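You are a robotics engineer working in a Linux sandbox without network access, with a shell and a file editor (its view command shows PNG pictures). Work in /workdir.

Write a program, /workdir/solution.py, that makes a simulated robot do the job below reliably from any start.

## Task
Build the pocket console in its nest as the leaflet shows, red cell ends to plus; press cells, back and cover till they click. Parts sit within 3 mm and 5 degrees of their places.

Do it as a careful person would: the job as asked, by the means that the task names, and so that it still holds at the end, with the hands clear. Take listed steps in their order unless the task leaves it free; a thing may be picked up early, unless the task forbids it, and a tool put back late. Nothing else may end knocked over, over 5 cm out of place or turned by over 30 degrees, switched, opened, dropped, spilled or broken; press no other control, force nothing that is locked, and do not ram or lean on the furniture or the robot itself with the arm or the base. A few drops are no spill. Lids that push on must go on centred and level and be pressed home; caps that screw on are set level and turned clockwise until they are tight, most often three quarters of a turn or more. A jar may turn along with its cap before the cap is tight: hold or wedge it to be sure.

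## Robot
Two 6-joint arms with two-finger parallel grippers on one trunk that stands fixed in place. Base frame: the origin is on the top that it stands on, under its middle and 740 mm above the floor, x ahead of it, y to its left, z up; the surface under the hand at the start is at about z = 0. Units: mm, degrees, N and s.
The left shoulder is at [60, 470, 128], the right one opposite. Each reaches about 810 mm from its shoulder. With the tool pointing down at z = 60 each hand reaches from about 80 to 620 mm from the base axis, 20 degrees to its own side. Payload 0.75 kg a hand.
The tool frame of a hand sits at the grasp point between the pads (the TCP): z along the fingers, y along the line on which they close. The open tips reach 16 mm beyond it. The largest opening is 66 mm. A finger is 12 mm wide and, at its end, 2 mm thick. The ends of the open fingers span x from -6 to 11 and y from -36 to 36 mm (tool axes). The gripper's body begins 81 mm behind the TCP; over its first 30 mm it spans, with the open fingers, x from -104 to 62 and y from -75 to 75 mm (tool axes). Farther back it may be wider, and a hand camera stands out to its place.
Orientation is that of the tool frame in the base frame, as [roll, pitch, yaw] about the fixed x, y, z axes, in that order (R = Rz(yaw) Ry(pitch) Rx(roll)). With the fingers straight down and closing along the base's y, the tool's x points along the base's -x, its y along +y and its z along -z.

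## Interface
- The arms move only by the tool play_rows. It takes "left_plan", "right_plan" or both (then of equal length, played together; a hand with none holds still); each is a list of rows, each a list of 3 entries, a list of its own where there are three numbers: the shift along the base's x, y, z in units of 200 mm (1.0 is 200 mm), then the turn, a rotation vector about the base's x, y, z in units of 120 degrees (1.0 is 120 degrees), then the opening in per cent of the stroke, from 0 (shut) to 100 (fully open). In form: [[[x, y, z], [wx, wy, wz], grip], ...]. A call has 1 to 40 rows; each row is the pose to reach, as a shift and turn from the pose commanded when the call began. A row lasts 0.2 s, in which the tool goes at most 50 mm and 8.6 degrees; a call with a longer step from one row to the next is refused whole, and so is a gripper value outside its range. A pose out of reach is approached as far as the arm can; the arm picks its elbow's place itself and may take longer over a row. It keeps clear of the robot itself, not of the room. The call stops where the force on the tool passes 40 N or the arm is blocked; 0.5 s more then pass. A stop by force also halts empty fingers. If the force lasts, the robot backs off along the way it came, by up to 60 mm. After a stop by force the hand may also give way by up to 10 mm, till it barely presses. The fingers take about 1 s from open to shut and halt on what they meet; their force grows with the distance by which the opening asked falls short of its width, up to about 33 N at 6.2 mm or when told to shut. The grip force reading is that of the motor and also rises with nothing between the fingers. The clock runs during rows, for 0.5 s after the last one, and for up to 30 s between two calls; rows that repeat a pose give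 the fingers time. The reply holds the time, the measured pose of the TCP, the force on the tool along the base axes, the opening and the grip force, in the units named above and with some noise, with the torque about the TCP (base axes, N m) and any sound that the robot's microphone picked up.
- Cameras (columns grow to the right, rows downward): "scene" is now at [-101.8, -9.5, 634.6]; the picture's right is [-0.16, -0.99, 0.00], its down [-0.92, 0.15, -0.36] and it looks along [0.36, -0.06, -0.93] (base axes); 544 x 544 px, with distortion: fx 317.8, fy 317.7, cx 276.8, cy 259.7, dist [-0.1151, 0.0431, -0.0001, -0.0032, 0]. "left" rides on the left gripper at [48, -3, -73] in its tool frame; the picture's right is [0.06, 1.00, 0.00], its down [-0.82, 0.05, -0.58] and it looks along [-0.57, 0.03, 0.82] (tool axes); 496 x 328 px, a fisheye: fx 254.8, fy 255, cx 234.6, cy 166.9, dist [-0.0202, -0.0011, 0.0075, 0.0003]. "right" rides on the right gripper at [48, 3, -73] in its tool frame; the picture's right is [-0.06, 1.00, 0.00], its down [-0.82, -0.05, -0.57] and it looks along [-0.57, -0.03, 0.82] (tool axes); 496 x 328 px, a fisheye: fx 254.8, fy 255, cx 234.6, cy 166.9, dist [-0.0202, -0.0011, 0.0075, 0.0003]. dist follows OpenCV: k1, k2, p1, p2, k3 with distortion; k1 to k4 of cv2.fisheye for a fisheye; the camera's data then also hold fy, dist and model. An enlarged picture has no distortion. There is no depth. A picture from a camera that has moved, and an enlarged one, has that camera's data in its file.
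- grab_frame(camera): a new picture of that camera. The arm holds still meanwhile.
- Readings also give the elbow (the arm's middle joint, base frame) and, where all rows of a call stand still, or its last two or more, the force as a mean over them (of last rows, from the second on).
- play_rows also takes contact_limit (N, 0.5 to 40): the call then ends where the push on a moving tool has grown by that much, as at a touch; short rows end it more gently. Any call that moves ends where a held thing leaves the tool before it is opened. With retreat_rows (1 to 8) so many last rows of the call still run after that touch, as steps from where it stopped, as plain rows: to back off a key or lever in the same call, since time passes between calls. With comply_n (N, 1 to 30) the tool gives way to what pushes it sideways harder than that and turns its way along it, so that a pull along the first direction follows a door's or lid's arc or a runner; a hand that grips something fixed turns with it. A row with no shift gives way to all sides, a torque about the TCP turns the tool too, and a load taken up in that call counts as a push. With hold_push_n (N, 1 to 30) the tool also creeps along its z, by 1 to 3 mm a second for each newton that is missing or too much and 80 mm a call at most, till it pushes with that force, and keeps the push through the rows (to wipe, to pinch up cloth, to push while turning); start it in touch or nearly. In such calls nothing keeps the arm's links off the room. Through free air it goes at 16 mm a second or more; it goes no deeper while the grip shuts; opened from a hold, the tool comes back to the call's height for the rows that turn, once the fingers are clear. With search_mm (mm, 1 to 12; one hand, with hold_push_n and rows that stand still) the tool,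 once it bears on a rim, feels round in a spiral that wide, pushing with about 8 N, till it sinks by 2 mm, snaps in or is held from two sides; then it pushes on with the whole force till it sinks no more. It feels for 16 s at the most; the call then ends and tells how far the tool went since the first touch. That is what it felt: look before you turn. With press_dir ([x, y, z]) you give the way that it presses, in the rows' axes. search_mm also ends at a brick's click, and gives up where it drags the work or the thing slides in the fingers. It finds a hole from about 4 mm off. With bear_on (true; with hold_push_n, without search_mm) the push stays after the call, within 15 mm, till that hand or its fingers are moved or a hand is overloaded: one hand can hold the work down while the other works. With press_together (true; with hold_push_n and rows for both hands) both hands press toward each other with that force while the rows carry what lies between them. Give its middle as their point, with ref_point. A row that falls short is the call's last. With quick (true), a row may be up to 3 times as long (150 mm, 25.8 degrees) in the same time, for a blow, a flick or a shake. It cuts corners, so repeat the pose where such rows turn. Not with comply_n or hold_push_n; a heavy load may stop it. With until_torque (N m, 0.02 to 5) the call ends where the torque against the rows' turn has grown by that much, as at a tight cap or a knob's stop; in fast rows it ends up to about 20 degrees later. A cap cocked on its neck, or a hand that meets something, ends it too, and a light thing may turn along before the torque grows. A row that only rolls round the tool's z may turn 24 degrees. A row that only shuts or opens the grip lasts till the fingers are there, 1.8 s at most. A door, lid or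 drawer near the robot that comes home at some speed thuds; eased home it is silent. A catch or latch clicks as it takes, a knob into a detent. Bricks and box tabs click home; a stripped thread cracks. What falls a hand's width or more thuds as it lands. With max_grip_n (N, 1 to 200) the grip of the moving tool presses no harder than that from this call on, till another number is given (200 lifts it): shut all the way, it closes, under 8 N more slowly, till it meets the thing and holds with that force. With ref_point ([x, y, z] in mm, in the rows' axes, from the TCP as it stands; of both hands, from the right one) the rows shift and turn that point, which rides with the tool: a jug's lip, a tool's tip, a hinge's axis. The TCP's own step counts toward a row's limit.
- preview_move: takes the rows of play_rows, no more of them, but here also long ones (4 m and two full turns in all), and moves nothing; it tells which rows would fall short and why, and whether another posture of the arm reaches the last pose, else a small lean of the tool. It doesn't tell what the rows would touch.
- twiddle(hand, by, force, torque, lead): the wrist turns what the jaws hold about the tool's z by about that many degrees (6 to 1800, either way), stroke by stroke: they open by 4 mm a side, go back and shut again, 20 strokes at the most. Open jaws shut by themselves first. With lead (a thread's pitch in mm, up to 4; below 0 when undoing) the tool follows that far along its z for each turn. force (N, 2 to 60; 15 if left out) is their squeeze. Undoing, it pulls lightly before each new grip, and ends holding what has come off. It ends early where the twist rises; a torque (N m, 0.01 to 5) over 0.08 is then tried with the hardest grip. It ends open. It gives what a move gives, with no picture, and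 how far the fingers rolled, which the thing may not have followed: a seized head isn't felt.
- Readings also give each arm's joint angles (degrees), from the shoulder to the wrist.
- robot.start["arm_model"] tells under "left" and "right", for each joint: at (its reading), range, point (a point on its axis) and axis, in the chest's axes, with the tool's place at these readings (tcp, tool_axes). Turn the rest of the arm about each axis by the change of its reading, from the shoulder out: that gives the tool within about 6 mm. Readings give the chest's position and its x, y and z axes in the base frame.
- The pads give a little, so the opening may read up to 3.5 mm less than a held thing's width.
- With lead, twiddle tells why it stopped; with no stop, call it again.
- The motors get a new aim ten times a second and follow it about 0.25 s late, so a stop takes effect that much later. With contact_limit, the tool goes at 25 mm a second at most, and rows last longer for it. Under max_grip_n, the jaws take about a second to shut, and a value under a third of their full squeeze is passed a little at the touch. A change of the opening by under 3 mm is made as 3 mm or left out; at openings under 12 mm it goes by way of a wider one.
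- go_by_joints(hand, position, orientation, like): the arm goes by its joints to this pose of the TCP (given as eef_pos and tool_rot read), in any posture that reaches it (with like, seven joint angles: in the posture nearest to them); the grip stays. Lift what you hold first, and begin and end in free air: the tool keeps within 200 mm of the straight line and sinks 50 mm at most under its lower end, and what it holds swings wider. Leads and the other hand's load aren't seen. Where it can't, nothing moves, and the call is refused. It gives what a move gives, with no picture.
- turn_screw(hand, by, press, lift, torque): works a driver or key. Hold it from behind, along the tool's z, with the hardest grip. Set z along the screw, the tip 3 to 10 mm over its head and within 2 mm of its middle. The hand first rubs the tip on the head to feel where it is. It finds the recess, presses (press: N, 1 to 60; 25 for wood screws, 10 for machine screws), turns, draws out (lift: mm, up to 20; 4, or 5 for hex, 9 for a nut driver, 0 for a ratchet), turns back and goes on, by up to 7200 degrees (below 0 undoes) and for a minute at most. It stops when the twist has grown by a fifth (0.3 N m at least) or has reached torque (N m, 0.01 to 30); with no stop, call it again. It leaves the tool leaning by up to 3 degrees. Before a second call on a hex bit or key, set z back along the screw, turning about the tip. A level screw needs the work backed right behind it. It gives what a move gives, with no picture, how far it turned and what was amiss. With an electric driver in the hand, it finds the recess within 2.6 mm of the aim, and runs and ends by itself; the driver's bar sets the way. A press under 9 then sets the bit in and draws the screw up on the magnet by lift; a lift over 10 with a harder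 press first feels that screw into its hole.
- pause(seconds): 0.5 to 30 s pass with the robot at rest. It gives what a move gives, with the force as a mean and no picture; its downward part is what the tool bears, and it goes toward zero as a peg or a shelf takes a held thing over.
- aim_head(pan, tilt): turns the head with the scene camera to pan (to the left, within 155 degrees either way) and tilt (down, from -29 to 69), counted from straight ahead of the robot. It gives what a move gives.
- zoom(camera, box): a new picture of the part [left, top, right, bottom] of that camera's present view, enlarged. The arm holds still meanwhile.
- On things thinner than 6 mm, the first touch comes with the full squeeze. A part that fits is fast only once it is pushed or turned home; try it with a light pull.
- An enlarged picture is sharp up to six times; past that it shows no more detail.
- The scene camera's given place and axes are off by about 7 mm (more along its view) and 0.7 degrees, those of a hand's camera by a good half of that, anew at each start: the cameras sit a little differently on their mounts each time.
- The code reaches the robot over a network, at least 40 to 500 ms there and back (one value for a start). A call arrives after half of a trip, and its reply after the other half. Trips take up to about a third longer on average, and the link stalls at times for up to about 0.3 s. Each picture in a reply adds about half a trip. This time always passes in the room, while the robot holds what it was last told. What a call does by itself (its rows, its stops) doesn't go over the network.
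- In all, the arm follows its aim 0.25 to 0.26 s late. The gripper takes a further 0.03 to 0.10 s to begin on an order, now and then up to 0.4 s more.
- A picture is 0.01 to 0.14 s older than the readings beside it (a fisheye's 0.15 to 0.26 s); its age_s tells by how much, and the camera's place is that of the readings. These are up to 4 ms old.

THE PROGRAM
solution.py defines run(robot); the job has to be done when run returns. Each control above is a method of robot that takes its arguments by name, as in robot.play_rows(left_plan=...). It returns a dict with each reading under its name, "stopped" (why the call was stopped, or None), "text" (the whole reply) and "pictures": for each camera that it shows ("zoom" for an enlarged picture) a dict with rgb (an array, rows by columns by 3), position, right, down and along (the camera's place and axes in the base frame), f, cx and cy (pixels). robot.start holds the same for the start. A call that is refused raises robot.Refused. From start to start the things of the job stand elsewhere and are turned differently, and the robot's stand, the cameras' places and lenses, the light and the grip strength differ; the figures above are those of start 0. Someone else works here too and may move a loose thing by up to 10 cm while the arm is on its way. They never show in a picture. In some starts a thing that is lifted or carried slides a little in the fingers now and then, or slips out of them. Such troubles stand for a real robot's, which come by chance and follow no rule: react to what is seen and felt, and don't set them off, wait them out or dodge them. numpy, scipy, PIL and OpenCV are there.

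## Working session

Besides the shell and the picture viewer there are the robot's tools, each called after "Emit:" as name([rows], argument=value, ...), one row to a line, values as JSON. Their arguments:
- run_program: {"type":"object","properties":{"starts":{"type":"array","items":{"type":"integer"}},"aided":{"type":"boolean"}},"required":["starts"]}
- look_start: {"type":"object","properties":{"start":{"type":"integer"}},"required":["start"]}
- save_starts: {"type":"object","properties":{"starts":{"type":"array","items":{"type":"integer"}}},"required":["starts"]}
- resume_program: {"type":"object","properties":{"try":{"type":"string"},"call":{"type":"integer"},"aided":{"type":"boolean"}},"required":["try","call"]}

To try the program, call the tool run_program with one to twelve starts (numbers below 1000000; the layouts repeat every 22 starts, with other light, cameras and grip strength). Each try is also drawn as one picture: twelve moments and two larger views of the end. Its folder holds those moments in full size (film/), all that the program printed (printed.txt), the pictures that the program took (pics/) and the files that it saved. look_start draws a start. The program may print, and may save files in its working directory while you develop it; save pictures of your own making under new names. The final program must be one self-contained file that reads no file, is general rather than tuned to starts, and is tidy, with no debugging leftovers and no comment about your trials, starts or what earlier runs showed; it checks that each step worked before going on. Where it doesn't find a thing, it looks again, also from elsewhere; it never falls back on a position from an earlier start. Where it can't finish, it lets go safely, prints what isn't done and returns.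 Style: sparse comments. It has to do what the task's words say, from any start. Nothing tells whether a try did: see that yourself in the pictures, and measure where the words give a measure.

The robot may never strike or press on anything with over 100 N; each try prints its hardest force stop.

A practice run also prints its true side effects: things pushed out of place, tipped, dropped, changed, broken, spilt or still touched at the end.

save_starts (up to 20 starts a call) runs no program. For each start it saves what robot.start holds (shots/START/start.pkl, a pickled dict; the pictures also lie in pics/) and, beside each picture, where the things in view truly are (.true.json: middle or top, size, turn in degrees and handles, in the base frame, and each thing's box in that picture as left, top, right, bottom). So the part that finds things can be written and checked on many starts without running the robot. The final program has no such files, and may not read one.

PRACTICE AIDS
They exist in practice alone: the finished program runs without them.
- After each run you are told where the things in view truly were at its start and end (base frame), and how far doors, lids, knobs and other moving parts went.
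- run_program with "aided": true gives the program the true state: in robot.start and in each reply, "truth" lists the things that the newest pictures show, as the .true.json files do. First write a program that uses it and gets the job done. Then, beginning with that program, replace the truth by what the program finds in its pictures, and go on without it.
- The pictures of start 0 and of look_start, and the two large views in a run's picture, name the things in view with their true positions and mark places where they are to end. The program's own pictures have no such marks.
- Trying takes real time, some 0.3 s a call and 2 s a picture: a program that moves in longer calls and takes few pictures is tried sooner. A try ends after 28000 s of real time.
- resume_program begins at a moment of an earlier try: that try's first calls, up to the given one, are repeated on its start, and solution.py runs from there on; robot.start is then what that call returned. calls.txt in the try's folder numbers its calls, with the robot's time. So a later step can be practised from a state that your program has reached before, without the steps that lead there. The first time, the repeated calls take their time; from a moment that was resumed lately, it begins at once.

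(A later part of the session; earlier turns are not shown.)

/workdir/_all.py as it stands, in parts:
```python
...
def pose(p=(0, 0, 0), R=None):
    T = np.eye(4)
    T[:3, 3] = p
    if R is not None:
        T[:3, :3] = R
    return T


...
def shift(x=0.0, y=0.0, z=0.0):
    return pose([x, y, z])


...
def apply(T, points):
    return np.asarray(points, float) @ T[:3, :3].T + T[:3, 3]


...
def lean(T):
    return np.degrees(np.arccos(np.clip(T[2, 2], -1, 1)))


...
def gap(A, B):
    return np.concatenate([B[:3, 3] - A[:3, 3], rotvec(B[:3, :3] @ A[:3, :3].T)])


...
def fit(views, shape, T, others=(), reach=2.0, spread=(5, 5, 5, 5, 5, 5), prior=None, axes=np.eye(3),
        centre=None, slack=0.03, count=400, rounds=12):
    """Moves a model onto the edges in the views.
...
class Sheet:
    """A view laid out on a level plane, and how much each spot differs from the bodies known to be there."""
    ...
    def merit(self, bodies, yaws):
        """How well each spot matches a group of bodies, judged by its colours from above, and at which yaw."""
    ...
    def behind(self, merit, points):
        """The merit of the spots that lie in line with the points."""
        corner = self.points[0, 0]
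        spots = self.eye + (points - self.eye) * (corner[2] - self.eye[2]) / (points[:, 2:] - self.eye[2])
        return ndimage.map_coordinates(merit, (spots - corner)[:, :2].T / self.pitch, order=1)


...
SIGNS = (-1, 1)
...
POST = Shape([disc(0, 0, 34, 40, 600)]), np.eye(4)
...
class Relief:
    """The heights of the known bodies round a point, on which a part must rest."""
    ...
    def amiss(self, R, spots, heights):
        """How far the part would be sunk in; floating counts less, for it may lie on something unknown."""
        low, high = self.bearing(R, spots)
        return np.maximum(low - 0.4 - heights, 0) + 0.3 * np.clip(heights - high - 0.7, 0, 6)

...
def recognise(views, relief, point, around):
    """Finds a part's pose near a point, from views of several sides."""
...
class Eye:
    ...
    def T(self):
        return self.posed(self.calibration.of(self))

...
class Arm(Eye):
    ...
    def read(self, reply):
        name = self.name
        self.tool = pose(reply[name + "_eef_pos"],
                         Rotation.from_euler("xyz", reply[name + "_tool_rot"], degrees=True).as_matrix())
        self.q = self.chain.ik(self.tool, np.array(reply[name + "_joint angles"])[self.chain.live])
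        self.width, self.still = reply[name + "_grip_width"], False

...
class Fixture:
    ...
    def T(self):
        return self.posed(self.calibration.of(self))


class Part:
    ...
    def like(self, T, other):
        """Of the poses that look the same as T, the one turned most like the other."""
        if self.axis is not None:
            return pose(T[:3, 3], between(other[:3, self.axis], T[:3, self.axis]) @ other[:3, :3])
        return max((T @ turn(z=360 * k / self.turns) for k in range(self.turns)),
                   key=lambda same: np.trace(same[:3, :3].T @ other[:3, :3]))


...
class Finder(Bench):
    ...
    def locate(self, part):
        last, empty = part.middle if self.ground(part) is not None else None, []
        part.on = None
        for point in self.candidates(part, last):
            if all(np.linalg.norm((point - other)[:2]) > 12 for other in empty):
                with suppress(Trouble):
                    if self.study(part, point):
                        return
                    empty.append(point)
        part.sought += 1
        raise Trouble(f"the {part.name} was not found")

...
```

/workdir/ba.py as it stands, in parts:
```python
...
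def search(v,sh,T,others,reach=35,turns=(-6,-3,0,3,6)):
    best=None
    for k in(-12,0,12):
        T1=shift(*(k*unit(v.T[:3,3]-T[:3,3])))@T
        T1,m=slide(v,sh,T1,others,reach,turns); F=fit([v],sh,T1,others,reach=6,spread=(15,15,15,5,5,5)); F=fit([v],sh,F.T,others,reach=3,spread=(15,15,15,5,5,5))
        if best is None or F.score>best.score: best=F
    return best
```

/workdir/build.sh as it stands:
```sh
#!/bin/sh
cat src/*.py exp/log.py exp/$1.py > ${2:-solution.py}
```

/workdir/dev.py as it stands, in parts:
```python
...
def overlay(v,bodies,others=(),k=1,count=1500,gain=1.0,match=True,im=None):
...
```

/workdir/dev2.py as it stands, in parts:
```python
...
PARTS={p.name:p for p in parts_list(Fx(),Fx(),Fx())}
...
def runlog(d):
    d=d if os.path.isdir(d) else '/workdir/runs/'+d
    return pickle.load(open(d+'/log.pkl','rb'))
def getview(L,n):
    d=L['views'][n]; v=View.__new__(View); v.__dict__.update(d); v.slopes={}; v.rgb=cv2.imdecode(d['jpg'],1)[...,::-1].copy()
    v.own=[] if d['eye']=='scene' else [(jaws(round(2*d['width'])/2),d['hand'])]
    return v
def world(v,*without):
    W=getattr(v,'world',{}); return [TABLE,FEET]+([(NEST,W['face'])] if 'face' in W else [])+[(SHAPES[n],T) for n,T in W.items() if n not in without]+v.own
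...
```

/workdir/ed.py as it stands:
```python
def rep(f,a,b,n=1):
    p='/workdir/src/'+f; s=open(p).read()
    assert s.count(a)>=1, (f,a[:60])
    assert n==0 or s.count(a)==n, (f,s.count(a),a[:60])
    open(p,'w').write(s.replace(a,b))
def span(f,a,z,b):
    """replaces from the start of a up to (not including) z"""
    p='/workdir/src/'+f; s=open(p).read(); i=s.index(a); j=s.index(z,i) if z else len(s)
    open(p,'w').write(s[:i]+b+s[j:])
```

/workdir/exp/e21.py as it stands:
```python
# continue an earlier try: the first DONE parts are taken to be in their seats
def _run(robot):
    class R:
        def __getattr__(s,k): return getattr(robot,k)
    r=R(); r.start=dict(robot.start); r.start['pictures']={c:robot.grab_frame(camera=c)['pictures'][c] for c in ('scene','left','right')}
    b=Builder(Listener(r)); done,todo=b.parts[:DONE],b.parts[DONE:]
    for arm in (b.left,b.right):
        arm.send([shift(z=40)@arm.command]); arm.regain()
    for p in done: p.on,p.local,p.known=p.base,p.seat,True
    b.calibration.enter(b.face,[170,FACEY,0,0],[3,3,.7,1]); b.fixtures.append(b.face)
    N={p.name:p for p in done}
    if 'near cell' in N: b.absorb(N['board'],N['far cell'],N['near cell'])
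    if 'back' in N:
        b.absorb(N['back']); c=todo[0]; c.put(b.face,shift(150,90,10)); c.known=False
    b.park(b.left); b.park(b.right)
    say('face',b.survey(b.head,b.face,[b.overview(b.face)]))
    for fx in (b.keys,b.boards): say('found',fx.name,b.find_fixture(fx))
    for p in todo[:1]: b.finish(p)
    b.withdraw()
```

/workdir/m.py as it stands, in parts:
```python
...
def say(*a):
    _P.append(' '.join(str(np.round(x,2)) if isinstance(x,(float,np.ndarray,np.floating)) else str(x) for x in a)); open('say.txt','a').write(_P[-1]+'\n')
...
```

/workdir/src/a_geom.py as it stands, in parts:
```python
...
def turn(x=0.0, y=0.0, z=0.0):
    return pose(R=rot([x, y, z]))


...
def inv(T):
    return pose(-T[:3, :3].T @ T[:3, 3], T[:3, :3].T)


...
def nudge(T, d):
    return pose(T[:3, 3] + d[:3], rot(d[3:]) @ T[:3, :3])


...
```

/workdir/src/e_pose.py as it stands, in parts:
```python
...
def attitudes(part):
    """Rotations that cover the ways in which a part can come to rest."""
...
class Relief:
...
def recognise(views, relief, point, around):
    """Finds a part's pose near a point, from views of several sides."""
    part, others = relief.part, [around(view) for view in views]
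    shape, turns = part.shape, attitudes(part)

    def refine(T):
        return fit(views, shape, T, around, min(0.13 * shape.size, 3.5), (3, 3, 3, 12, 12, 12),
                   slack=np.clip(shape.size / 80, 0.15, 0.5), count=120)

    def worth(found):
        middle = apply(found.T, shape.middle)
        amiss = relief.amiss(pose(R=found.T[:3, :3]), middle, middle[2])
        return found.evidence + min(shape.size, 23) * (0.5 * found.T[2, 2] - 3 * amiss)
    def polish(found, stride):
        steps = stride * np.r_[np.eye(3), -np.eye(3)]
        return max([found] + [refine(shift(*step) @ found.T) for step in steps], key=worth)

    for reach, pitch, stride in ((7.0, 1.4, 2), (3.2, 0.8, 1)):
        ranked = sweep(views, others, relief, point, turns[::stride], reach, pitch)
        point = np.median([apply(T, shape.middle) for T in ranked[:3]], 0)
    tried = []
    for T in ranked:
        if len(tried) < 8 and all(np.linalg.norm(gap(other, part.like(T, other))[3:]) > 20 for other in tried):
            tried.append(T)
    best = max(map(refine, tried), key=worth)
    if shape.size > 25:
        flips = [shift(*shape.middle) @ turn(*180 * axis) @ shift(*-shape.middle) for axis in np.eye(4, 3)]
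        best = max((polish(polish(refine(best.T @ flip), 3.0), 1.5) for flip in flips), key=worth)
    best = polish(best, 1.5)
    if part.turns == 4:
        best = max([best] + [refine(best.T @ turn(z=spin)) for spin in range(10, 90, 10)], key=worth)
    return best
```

View /workdir/v/a.png

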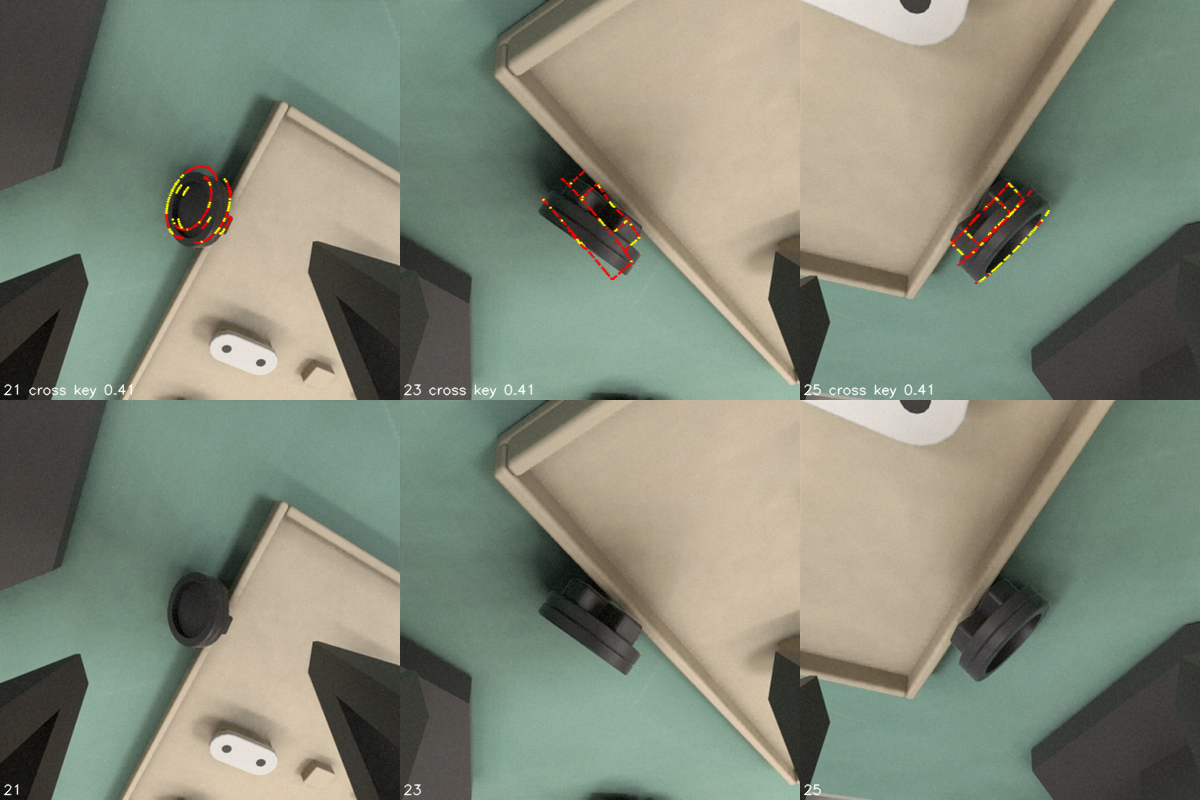

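```bash
cd /workdir; cat > t45.py <<'E'
exec(open('/workdir/dev2.py').read())
L=runlog('043_start209')
F=[l for l in L['log'] if l['kind']=='fit' and l['name']=='cross key' and len(l['views'])==3 and 200<l['views'][0]<222]
b=max(F,key=lambda l:l['score']); part=PARTS['cross key']; print(b['views'],b['score'],apply(b['T'],part.shape.middle),lean(b['T']))
V=[getview(L,n) for n in (21,23,25)]
around=lambda v: world(v,'cross key')
f=fit(V,part.shape,b['T'],around,3.0,(3,3,3,12,12,12),slack=.16,count=120); print('from later',f.score,f.evidence,apply(f.T,part.shape.middle),lean(f.T))
for v in V:
    g=fit([v],part.shape,f.T,around,3.0,(3,3,3,1,1,1),slack=.16,count=120); print(g.score,gap(f.T,g.T), 'centre ray', )
    c=v.T[:3,3]+v.T[:3,2]*np.linalg.norm(apply(f.T,part.shape.middle)-v.T[:3,3]); print('  aimed at',c)
p0=np.array([89.51,-315.41,10.06]); bodies=world(V[0],'cross key')[:-1]
relief=Relief(bodies,p0,part); print('amiss',relief.amiss(pose(R=f.T[:3,:3]),apply(f.T,part.shape.middle),apply(f.T,part.shape.middle)[2]))
places,chance=relief.places(p0); m=apply(f.T,part.shape.middle); k=np.linalg.norm(places-m,axis=1).argmin(); print('nearest place',places[k],chance[k])
for p in (m,p0,m+[0,0,-4]):
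    r=recognise(V,relief,p,around); print(p,r.score,apply(r.T,part.shape.middle),lean(r.T))
E
OMP_NUM_THREADS=1 python t45.py
```

```text
[217, 219, 221] 0.7462803319404283 [  87.11 -317.06   10.82] 48.8271806881361
from later 0.7923100241532292 85.80903030502364 [  85.58 -317.02   11.17] 49.27647057977923
0.8132025299557387 [ 0.56  0.57 -1.17  0.23 -0.15 -0.06] centre ray
  aimed at [ 113.19 -303.5    24.34]
0.7729423468125515 [-0.18 -0.2  -0.12 -0.17 -0.1  -0.03] centre ray
  aimed at [  98.15 -324.9    35.67]
0.7416264984735661 [-0.24 -0.4  -0.12 -0.36  0.36 -0.21] centre ray
  aimed at [  72.05 -325.43   37.06]
amiss 0.0
nearest place [  85.51 -317.41   11.  ] 0.9641772201727858
[  85.58 -317.02   11.17] 0.760658264206333 [  85.55 -316.95   11.26] 49.14941438827964
[  89.51 -315.41   10.06] 0.7935123209611534 [  85.53 -317.02   11.26] 49.03631966677184
[  85.58 -317.02    7.17] 0.39830043126929965 [  84.28 -317.13   10.79] 58.47471839380112
```

```bash
cd /workdir; cat > t46.py <<'E'
exec(open('/workdir/dev2.py').read())
import re
for d in sorted(glob.glob('runs/*/say.txt')):
    if int(d[5:8])<27: continue
    S=[re.search(r'#(\d+)\s+study (.*?) \[(.*?)\] \[(\d+)\] -> (\w+)',l) for l in open(d) if ' study ' in l]
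    S=[(int(m.group(1)),m.group(2),np.array(m.group(3).split(),float),m.group(5)=='True') for m in S if m]
    for i,(n,name,p,ok) in enumerate(S):
        if ok: continue
        nxt=next((s for s in S[i+1:] if s[1]==name and s[3]),None)
        if nxt and np.linalg.norm((nxt[2]-p)[:2])<22: print(d[5:-8],n,name,p,nxt[2],nxt[0])
E
python t46.py
```

```text
043_start209 25 cross key [  89.51 -315.41   10.06] [  88.21 -319.1     9.47] 221
```

```bash
cd /workdir; cat > t47.py <<'E'
exec(open('/workdir/dev2.py').read())
L=runlog('043_start209'); part=PARTS['cross key']
V=[getview(L,n) for n in (21,23,25)]
around=lambda v: world(v,'cross key')
p0=np.array([89.51,-315.41,10.06]); bodies=world(V[0],'cross key')[:-1]
relief=Relief(bodies,p0,part); places,chance=relief.places(p0); size=part.shape.size
point=p0; votes=0
for k,v in enumerate(V):
    half=size+min(size,14)+14 if k else 2*size+30
    sheet=Sheet(v,around(v)+[POST],point,(half,half),size/14); merit=sheet.merit([(part.shape,shift(*-part.shape.middle))],[0])[0]
    votes=votes+sheet.behind(np.maximum(merit,0),places)*chance; point=places[votes.argmax()]; print(point,votes.max())
for k in range(3):
    t=time.time(); r=recognise(V,relief,point,around); point=apply(r.T,part.shape.middle); print(r.score,point,lean(r.T),time.time()-t)
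E
OMP_NUM_THREADS=1 python t47.py
```

```text
[  87.51 -317.41    9.  ] 0.3797224157233307
[  87.51 -317.41   11.  ] 0.680969195656078
[  87.51 -317.41   13.  ] 1.0633412802803741
0.405157294964397 [  84.39 -317.18   10.7 ] 58.41378119204836 4.8015687465667725
0.7807833434808451 [  85.55 -317.04   11.21] 48.964781452038935 4.550602912902832
0.411834144664727 [  84.69 -317.22   10.72] 58.01403289855457 4.655451536178589
```

```bash
cd /workdir; cat > e1.tmp <<'E'
from ed import *
rep('e_pose.py','''        steps = stride * np.r_[np.eye(3), -np.eye(3)]
        return max([found] + [refine(shift(*step) @ found.T) for step in steps], key=worth)
''','''        steps = stride * np.eye(5, 6) * np.repeat([1, 80 / shape.size], 3)
        starts = [nudge(found.T @ centre, sign * step) @ inv(centre) for step in steps for sign in SIGNS]
        return max([found, *map(refine, starts)], key=worth)
''')
rep('e_pose.py','''    shape, turns = part.shape, attitudes(part)
''','''    shape, centre, turns = part.shape, shift(*part.shape.middle), attitudes(part)
''')
rep('e_pose.py','''shift(*shape.middle) @ turn(*180 * axis) @ shift(*-shape.middle) for''','''centre @ turn(*180 * axis) @ inv(centre) for''')
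E
python e1.tmp; grep -n -A4 "def nudge" src/a_geom.py; OMP_NUM_THREADS=1 python t47.py; ls t*.py | tr '\n' ' '; grep -l recognise t*.py
```

```text
87:def nudge(T, d):
88-    return pose(T[:3, 3] + d[:3], rot(d[3:]) @ T[:3, :3])
89-
90-
91-DOWN, UP = turn(y=180), np.array([0, 0, 1.0])
[  87.51 -317.41    9.  ] 0.3797224157233307
[  87.51 -317.41   11.  ] 0.680969195656078
[  87.51 -317.41   13.  ] 1.0633412802803741
0.4403768664717213 [  84.61 -317.22   10.93] 57.5667578382268 4.461254119873047
0.4127540124222016 [  84.66 -317.22   10.64] 58.80290468121278 4.695100784301758
0.41961127110970353 [  84.19 -317.16   10.83] 58.226896898927286 4.508713960647583
t.py t1.py t10.py t11.py t12.py t13.py t14.py t15.py t16.py t17.py t18.py t19.py t2.py t20.py t21.py t22.py t23.py t24.py t25.py t26.py t27.py t28.py t29.py t3.py t30.py t31.py t32.py t33.py t34.py t35.py t36.py t37.py t38.py t39.py t4.py t40.py t41.py t42.py t43.py t44.py t45.py t46.py t47.py t5.py t6.py t7.py t8.py t9.py tc1.py tc2.py tc3.py track.py tune_cross.py t10.py
t13.py
t24.py
t35.py
t45.py
t47.py
```

```bash
cd /workdir; cat >> t47.py <<'E'
F=[l for l in L['log'] if l['kind']=='fit' and l['name']=='cross key' and len(l['views'])==3 and 200<l['views'][0]<222]
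b=max(F,key=lambda l:l['score'])
f=fit(V,part.shape,b['T'],around,1.8,(3,3,3,12,12,12),slack=.175,count=120); c=shift(*part.shape.middle)
print('good',f.score,f.evidence,'bad',r.score,r.evidence); print(gap(np.eye(4),inv(f.T@c)@part.like(r.T,f.T)@c)); print(f.T[:3,:3],r.T[:3,:3])
for reach in (1.8,2.5,3.5):
  for spin in (0,20,45,70):
    g=fit(V,part.shape,r.T@turn(z=spin),around,reach,(3,3,3,12,12,12),slack=.175,count=120); print(reach,spin,round(g.score,2),round(lean(g.T)),end=' | ')
  print()
out([overlay(v,[(part.shape,T)],around(v),k=400/v.size[0],gain=2.0) for T in (r.T,f.T) for v in V],3)
E
sed -i 's/for k in range(3):/for k in range(1):/' t47.py; OMP_NUM_THREADS=1 python t47.py
```

```text
[  87.51 -317.41    9.  ] 0.3797224157233307
[  87.51 -317.41   11.  ] 0.680969195656078
[  87.51 -317.41   13.  ] 1.0633412802803741
0.4403768664717213 [  84.61 -317.22   10.93] 57.5667578382268 5.05393123626709
good 0.7534267551070729 73.40689534468807 bad 0.4403768664717213 -1.7547338129393335
[ -0.97  -0.32  -0.07   7.93 -11.37  -2.91]
[[ 1.   -0.05  0.07]
 [ 0.08  0.65 -0.75]
 [-0.01  0.76  0.65]] [[ 0.    0.99 -0.13]
 [-0.54 -0.11 -0.83]
 [-0.84  0.07  0.54]]
1.8 0 0.38 58 | 1.8 20 0.38 60 | 1.8 45 0.34 59 | 1.8 70 0.35 59 | 
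2.5 0 0.42 58 | 2.5 20 0.33 58 | 2.5 45 0.38 59 | 2.5 70 0.34 59 | 
3.5 0 0.38 58 | 3.5 20 0.38 57 | 3.5 45 0.39 59 | 3.5 70 0.36 57 | 
```

View /workdir/v/a.png

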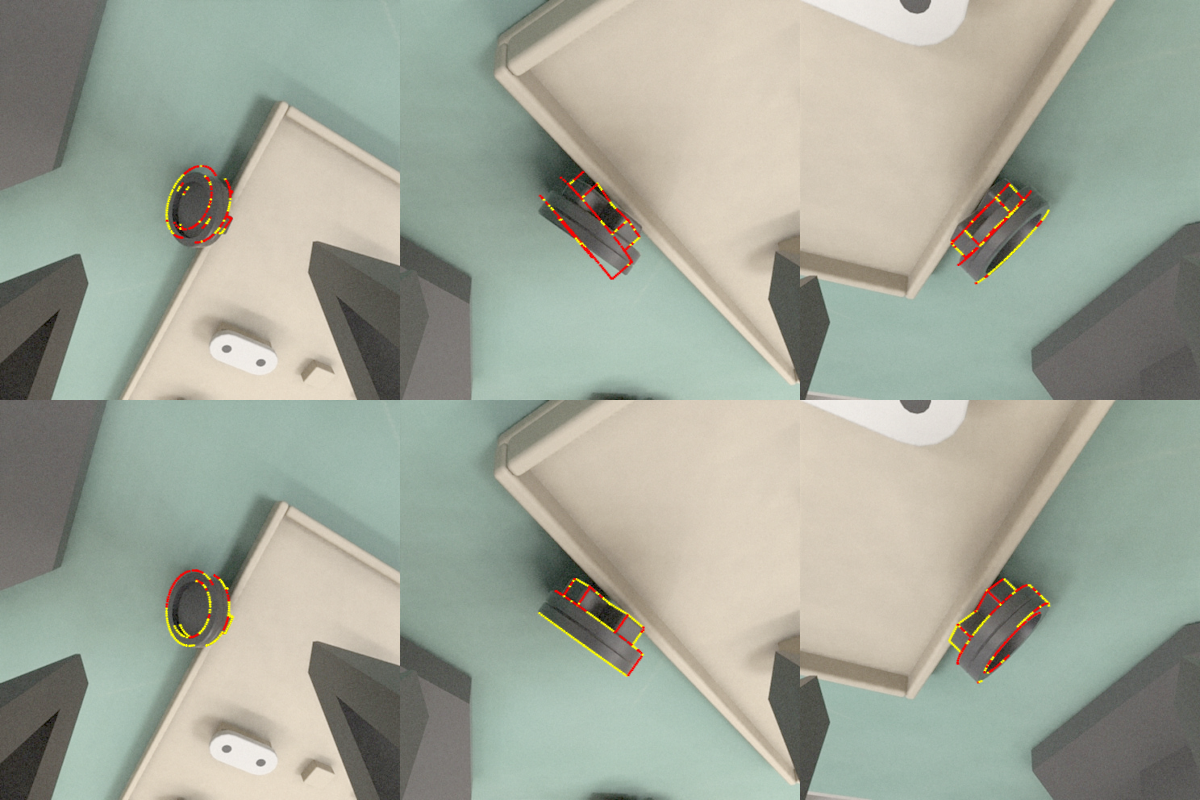

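```bash
cd /workdir; cat > t48.py <<'E'
exec(open('/workdir/dev2.py').read())
L=runlog('043_start209'); part=PARTS['cross key']
V=[getview(L,n) for n in (21,23,25)]
around=lambda v: world(v,'cross key')
p0=np.array([89.51,-315.41,10.06]); bodies=world(V[0],'cross key')[:-1]
relief=Relief(bodies,p0,part)
code=open('src/e_pose.py').read(); rng=np.random.default_rng(1); P=[np.array([86,-317,11])+rng.normal(size=3)*1.5 for _ in range(8)]
for name,c in (('80',code),('130',code.replace('80 / shape','130 / shape')),('130+12',code.replace('80 / shape','130 / shape').replace('> 20 for','> 12 for'))):
    exec(c); print(name,[round(recognise(V,relief,p,around).score,2) for p in P])
E
OMP_NUM_THREADS=1 python t48.py
```

```text
80 [np.float64(0.42), np.float64(0.8), np.float64(0.79), np.float64(0.8), np.float64(0.8), np.float64(0.78), np.float64(0.79), np.float64(0.8)]
130 [np.float64(0.79), np.float64(0.79), np.float64(0.8), np.float64(0.79), np.float64(0.8), np.float64(0.78), np.float64(0.8), np.float64(0.8)]
130+12 [np.float64(0.8), np.float64(0.8), np.float64(0.8), np.float64(0.81), np.float64(0.79), np.float64(0.8), np.float64(0.8), np.float64(0.81)]
```

```bash
cd /workdir; sed -i 's|80 / shape.size\], 3)|130 / shape.size], 3)|' src/e_pose.py; sed 's|    for arm in (b.left,b.right):|    b.right.opening=37; b.recover(); print("risen", b.right.T[:3,3])\n    for arm in (b.left,b.right):|' exp/e21.py > exp/e22.py; ./build.sh e22; echo "DONE,FACEY=4,-30" >> solution.py
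```

```text
(no output)
```

Emit:
resume_program(try="043_start208", call=470)

```text
start 208: the program ran to its end; ended at 712 s after 148 calls; force stops 0; side effects: none; picture: runs/049_start208/film.png
truly, at the start (base frame, mm): screen module middle [192.0, -219.0, 14.0], turned -90.0 degrees; small speaker middle [187.0, -275.0, 14.0], turned 29.0 degrees; cross keycap middle [141.0, -163.0, 11.0], turned 146.0 degrees; shoulder keycap middle [90.0, -231.0, 15.0], turned -90.0 degrees; shoulder keycap middle [90.0, -295.0, 15.0], turned -90.0 degrees; round contact pad middle [194.0, -325.0, 13.0], turned -90.0 degrees; oval contact pad middle [138.0, -323.0, 13.0], turned -90.0 degrees; console main board middle [138.0, 216.0, 20.0], turned -68.0 degrees; small cell middle [101.0, 152.0, 14.0], turned -68.0 degrees; small cell middle [72.0, 140.0, 14.0], turned -68.0 degrees; console back middle [207.0, 243.0, 12.0], turned -68.0 degrees; battery cover middle [52.0, 231.0, 15.0], turned -68.0 degrees; yellow cloth middle [289.0, 487.0, 16.0], its own corners [[265.0, 555.0, 1.0], [214.0, 472.0, 1.0], [344.0, 367.0, 1.0], [384.0, 545.0, 1.0]], 34% lying open; teal handheld middle [220.0, 660.0, 9.0], turned 0.0 degrees; orange t-shirt middle [299.0, -530.0, 30.0], its own corners (two of the hem, then the upper outer ends) [[221.0, -509.0, 2.0], [288.0, -559.0, 5.0], [286.0, -615.0, 1.0], [243.0, -441.0, 1.0]], the middle of its top edge [396.0, -555.0, 9.0], 18% lying open; pocket console leaflet middle [430.0, -91.0, 133.0], turned -93.0 degrees
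truly, at the end (base frame, mm): screen module middle [170.0, -30.0, 26.0], turned -90.0 degrees; small speaker middle [154.0, 17.0, 26.0], turned 33.0 degrees; cross keycap middle [167.0, -81.0, 23.0], turned 90.0 degrees; round orange keycap middle [171.0, 27.0, 23.0], turned 166.0 degrees; round teal keycap middle [178.0, 11.0, 23.0], turned -160.0 degrees; shoulder keycap middle [90.0, -231.0, 15.0], turned -90.0 degrees; shoulder keycap middle [90.0, -295.0, 15.0], turned -90.0 degrees; round contact pad middle [194.0, -325.0, 13.0], turned -90.0 degrees; oval contact pad middle [138.0, -323.0, 13.0], turned -90.0 degrees; console main board middle [138.0, 216.0, 20.0], turned -68.0 degrees; small cell middle [101.0, 152.0, 14.0], turned -68.0 degrees; small cell middle [72.0, 140.0, 14.0], turned -68.0 degrees; console back middle [207.0, 243.0, 12.0], turned -68.0 degrees; battery cover middle [52.0, 231.0, 15.0], turned -68.0 degrees; key tray middle [140.0, -265.0, 15.0], turned -90.0 degrees; board tray middle [136.0, 215.0, 15.0], turned -68.0 degrees
risen [ 134.85 -283.1    46.8 ]
```

```bash
cd /workdir; mkdir -p snap/f6; cp src/*.py snap/f6/; ./build.sh e0; python -m pyflakes <(cat src/*.py) 2>/dev/null | head; cat src/*.py | awk 'length>120' | head
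```

```text
(no output)
```

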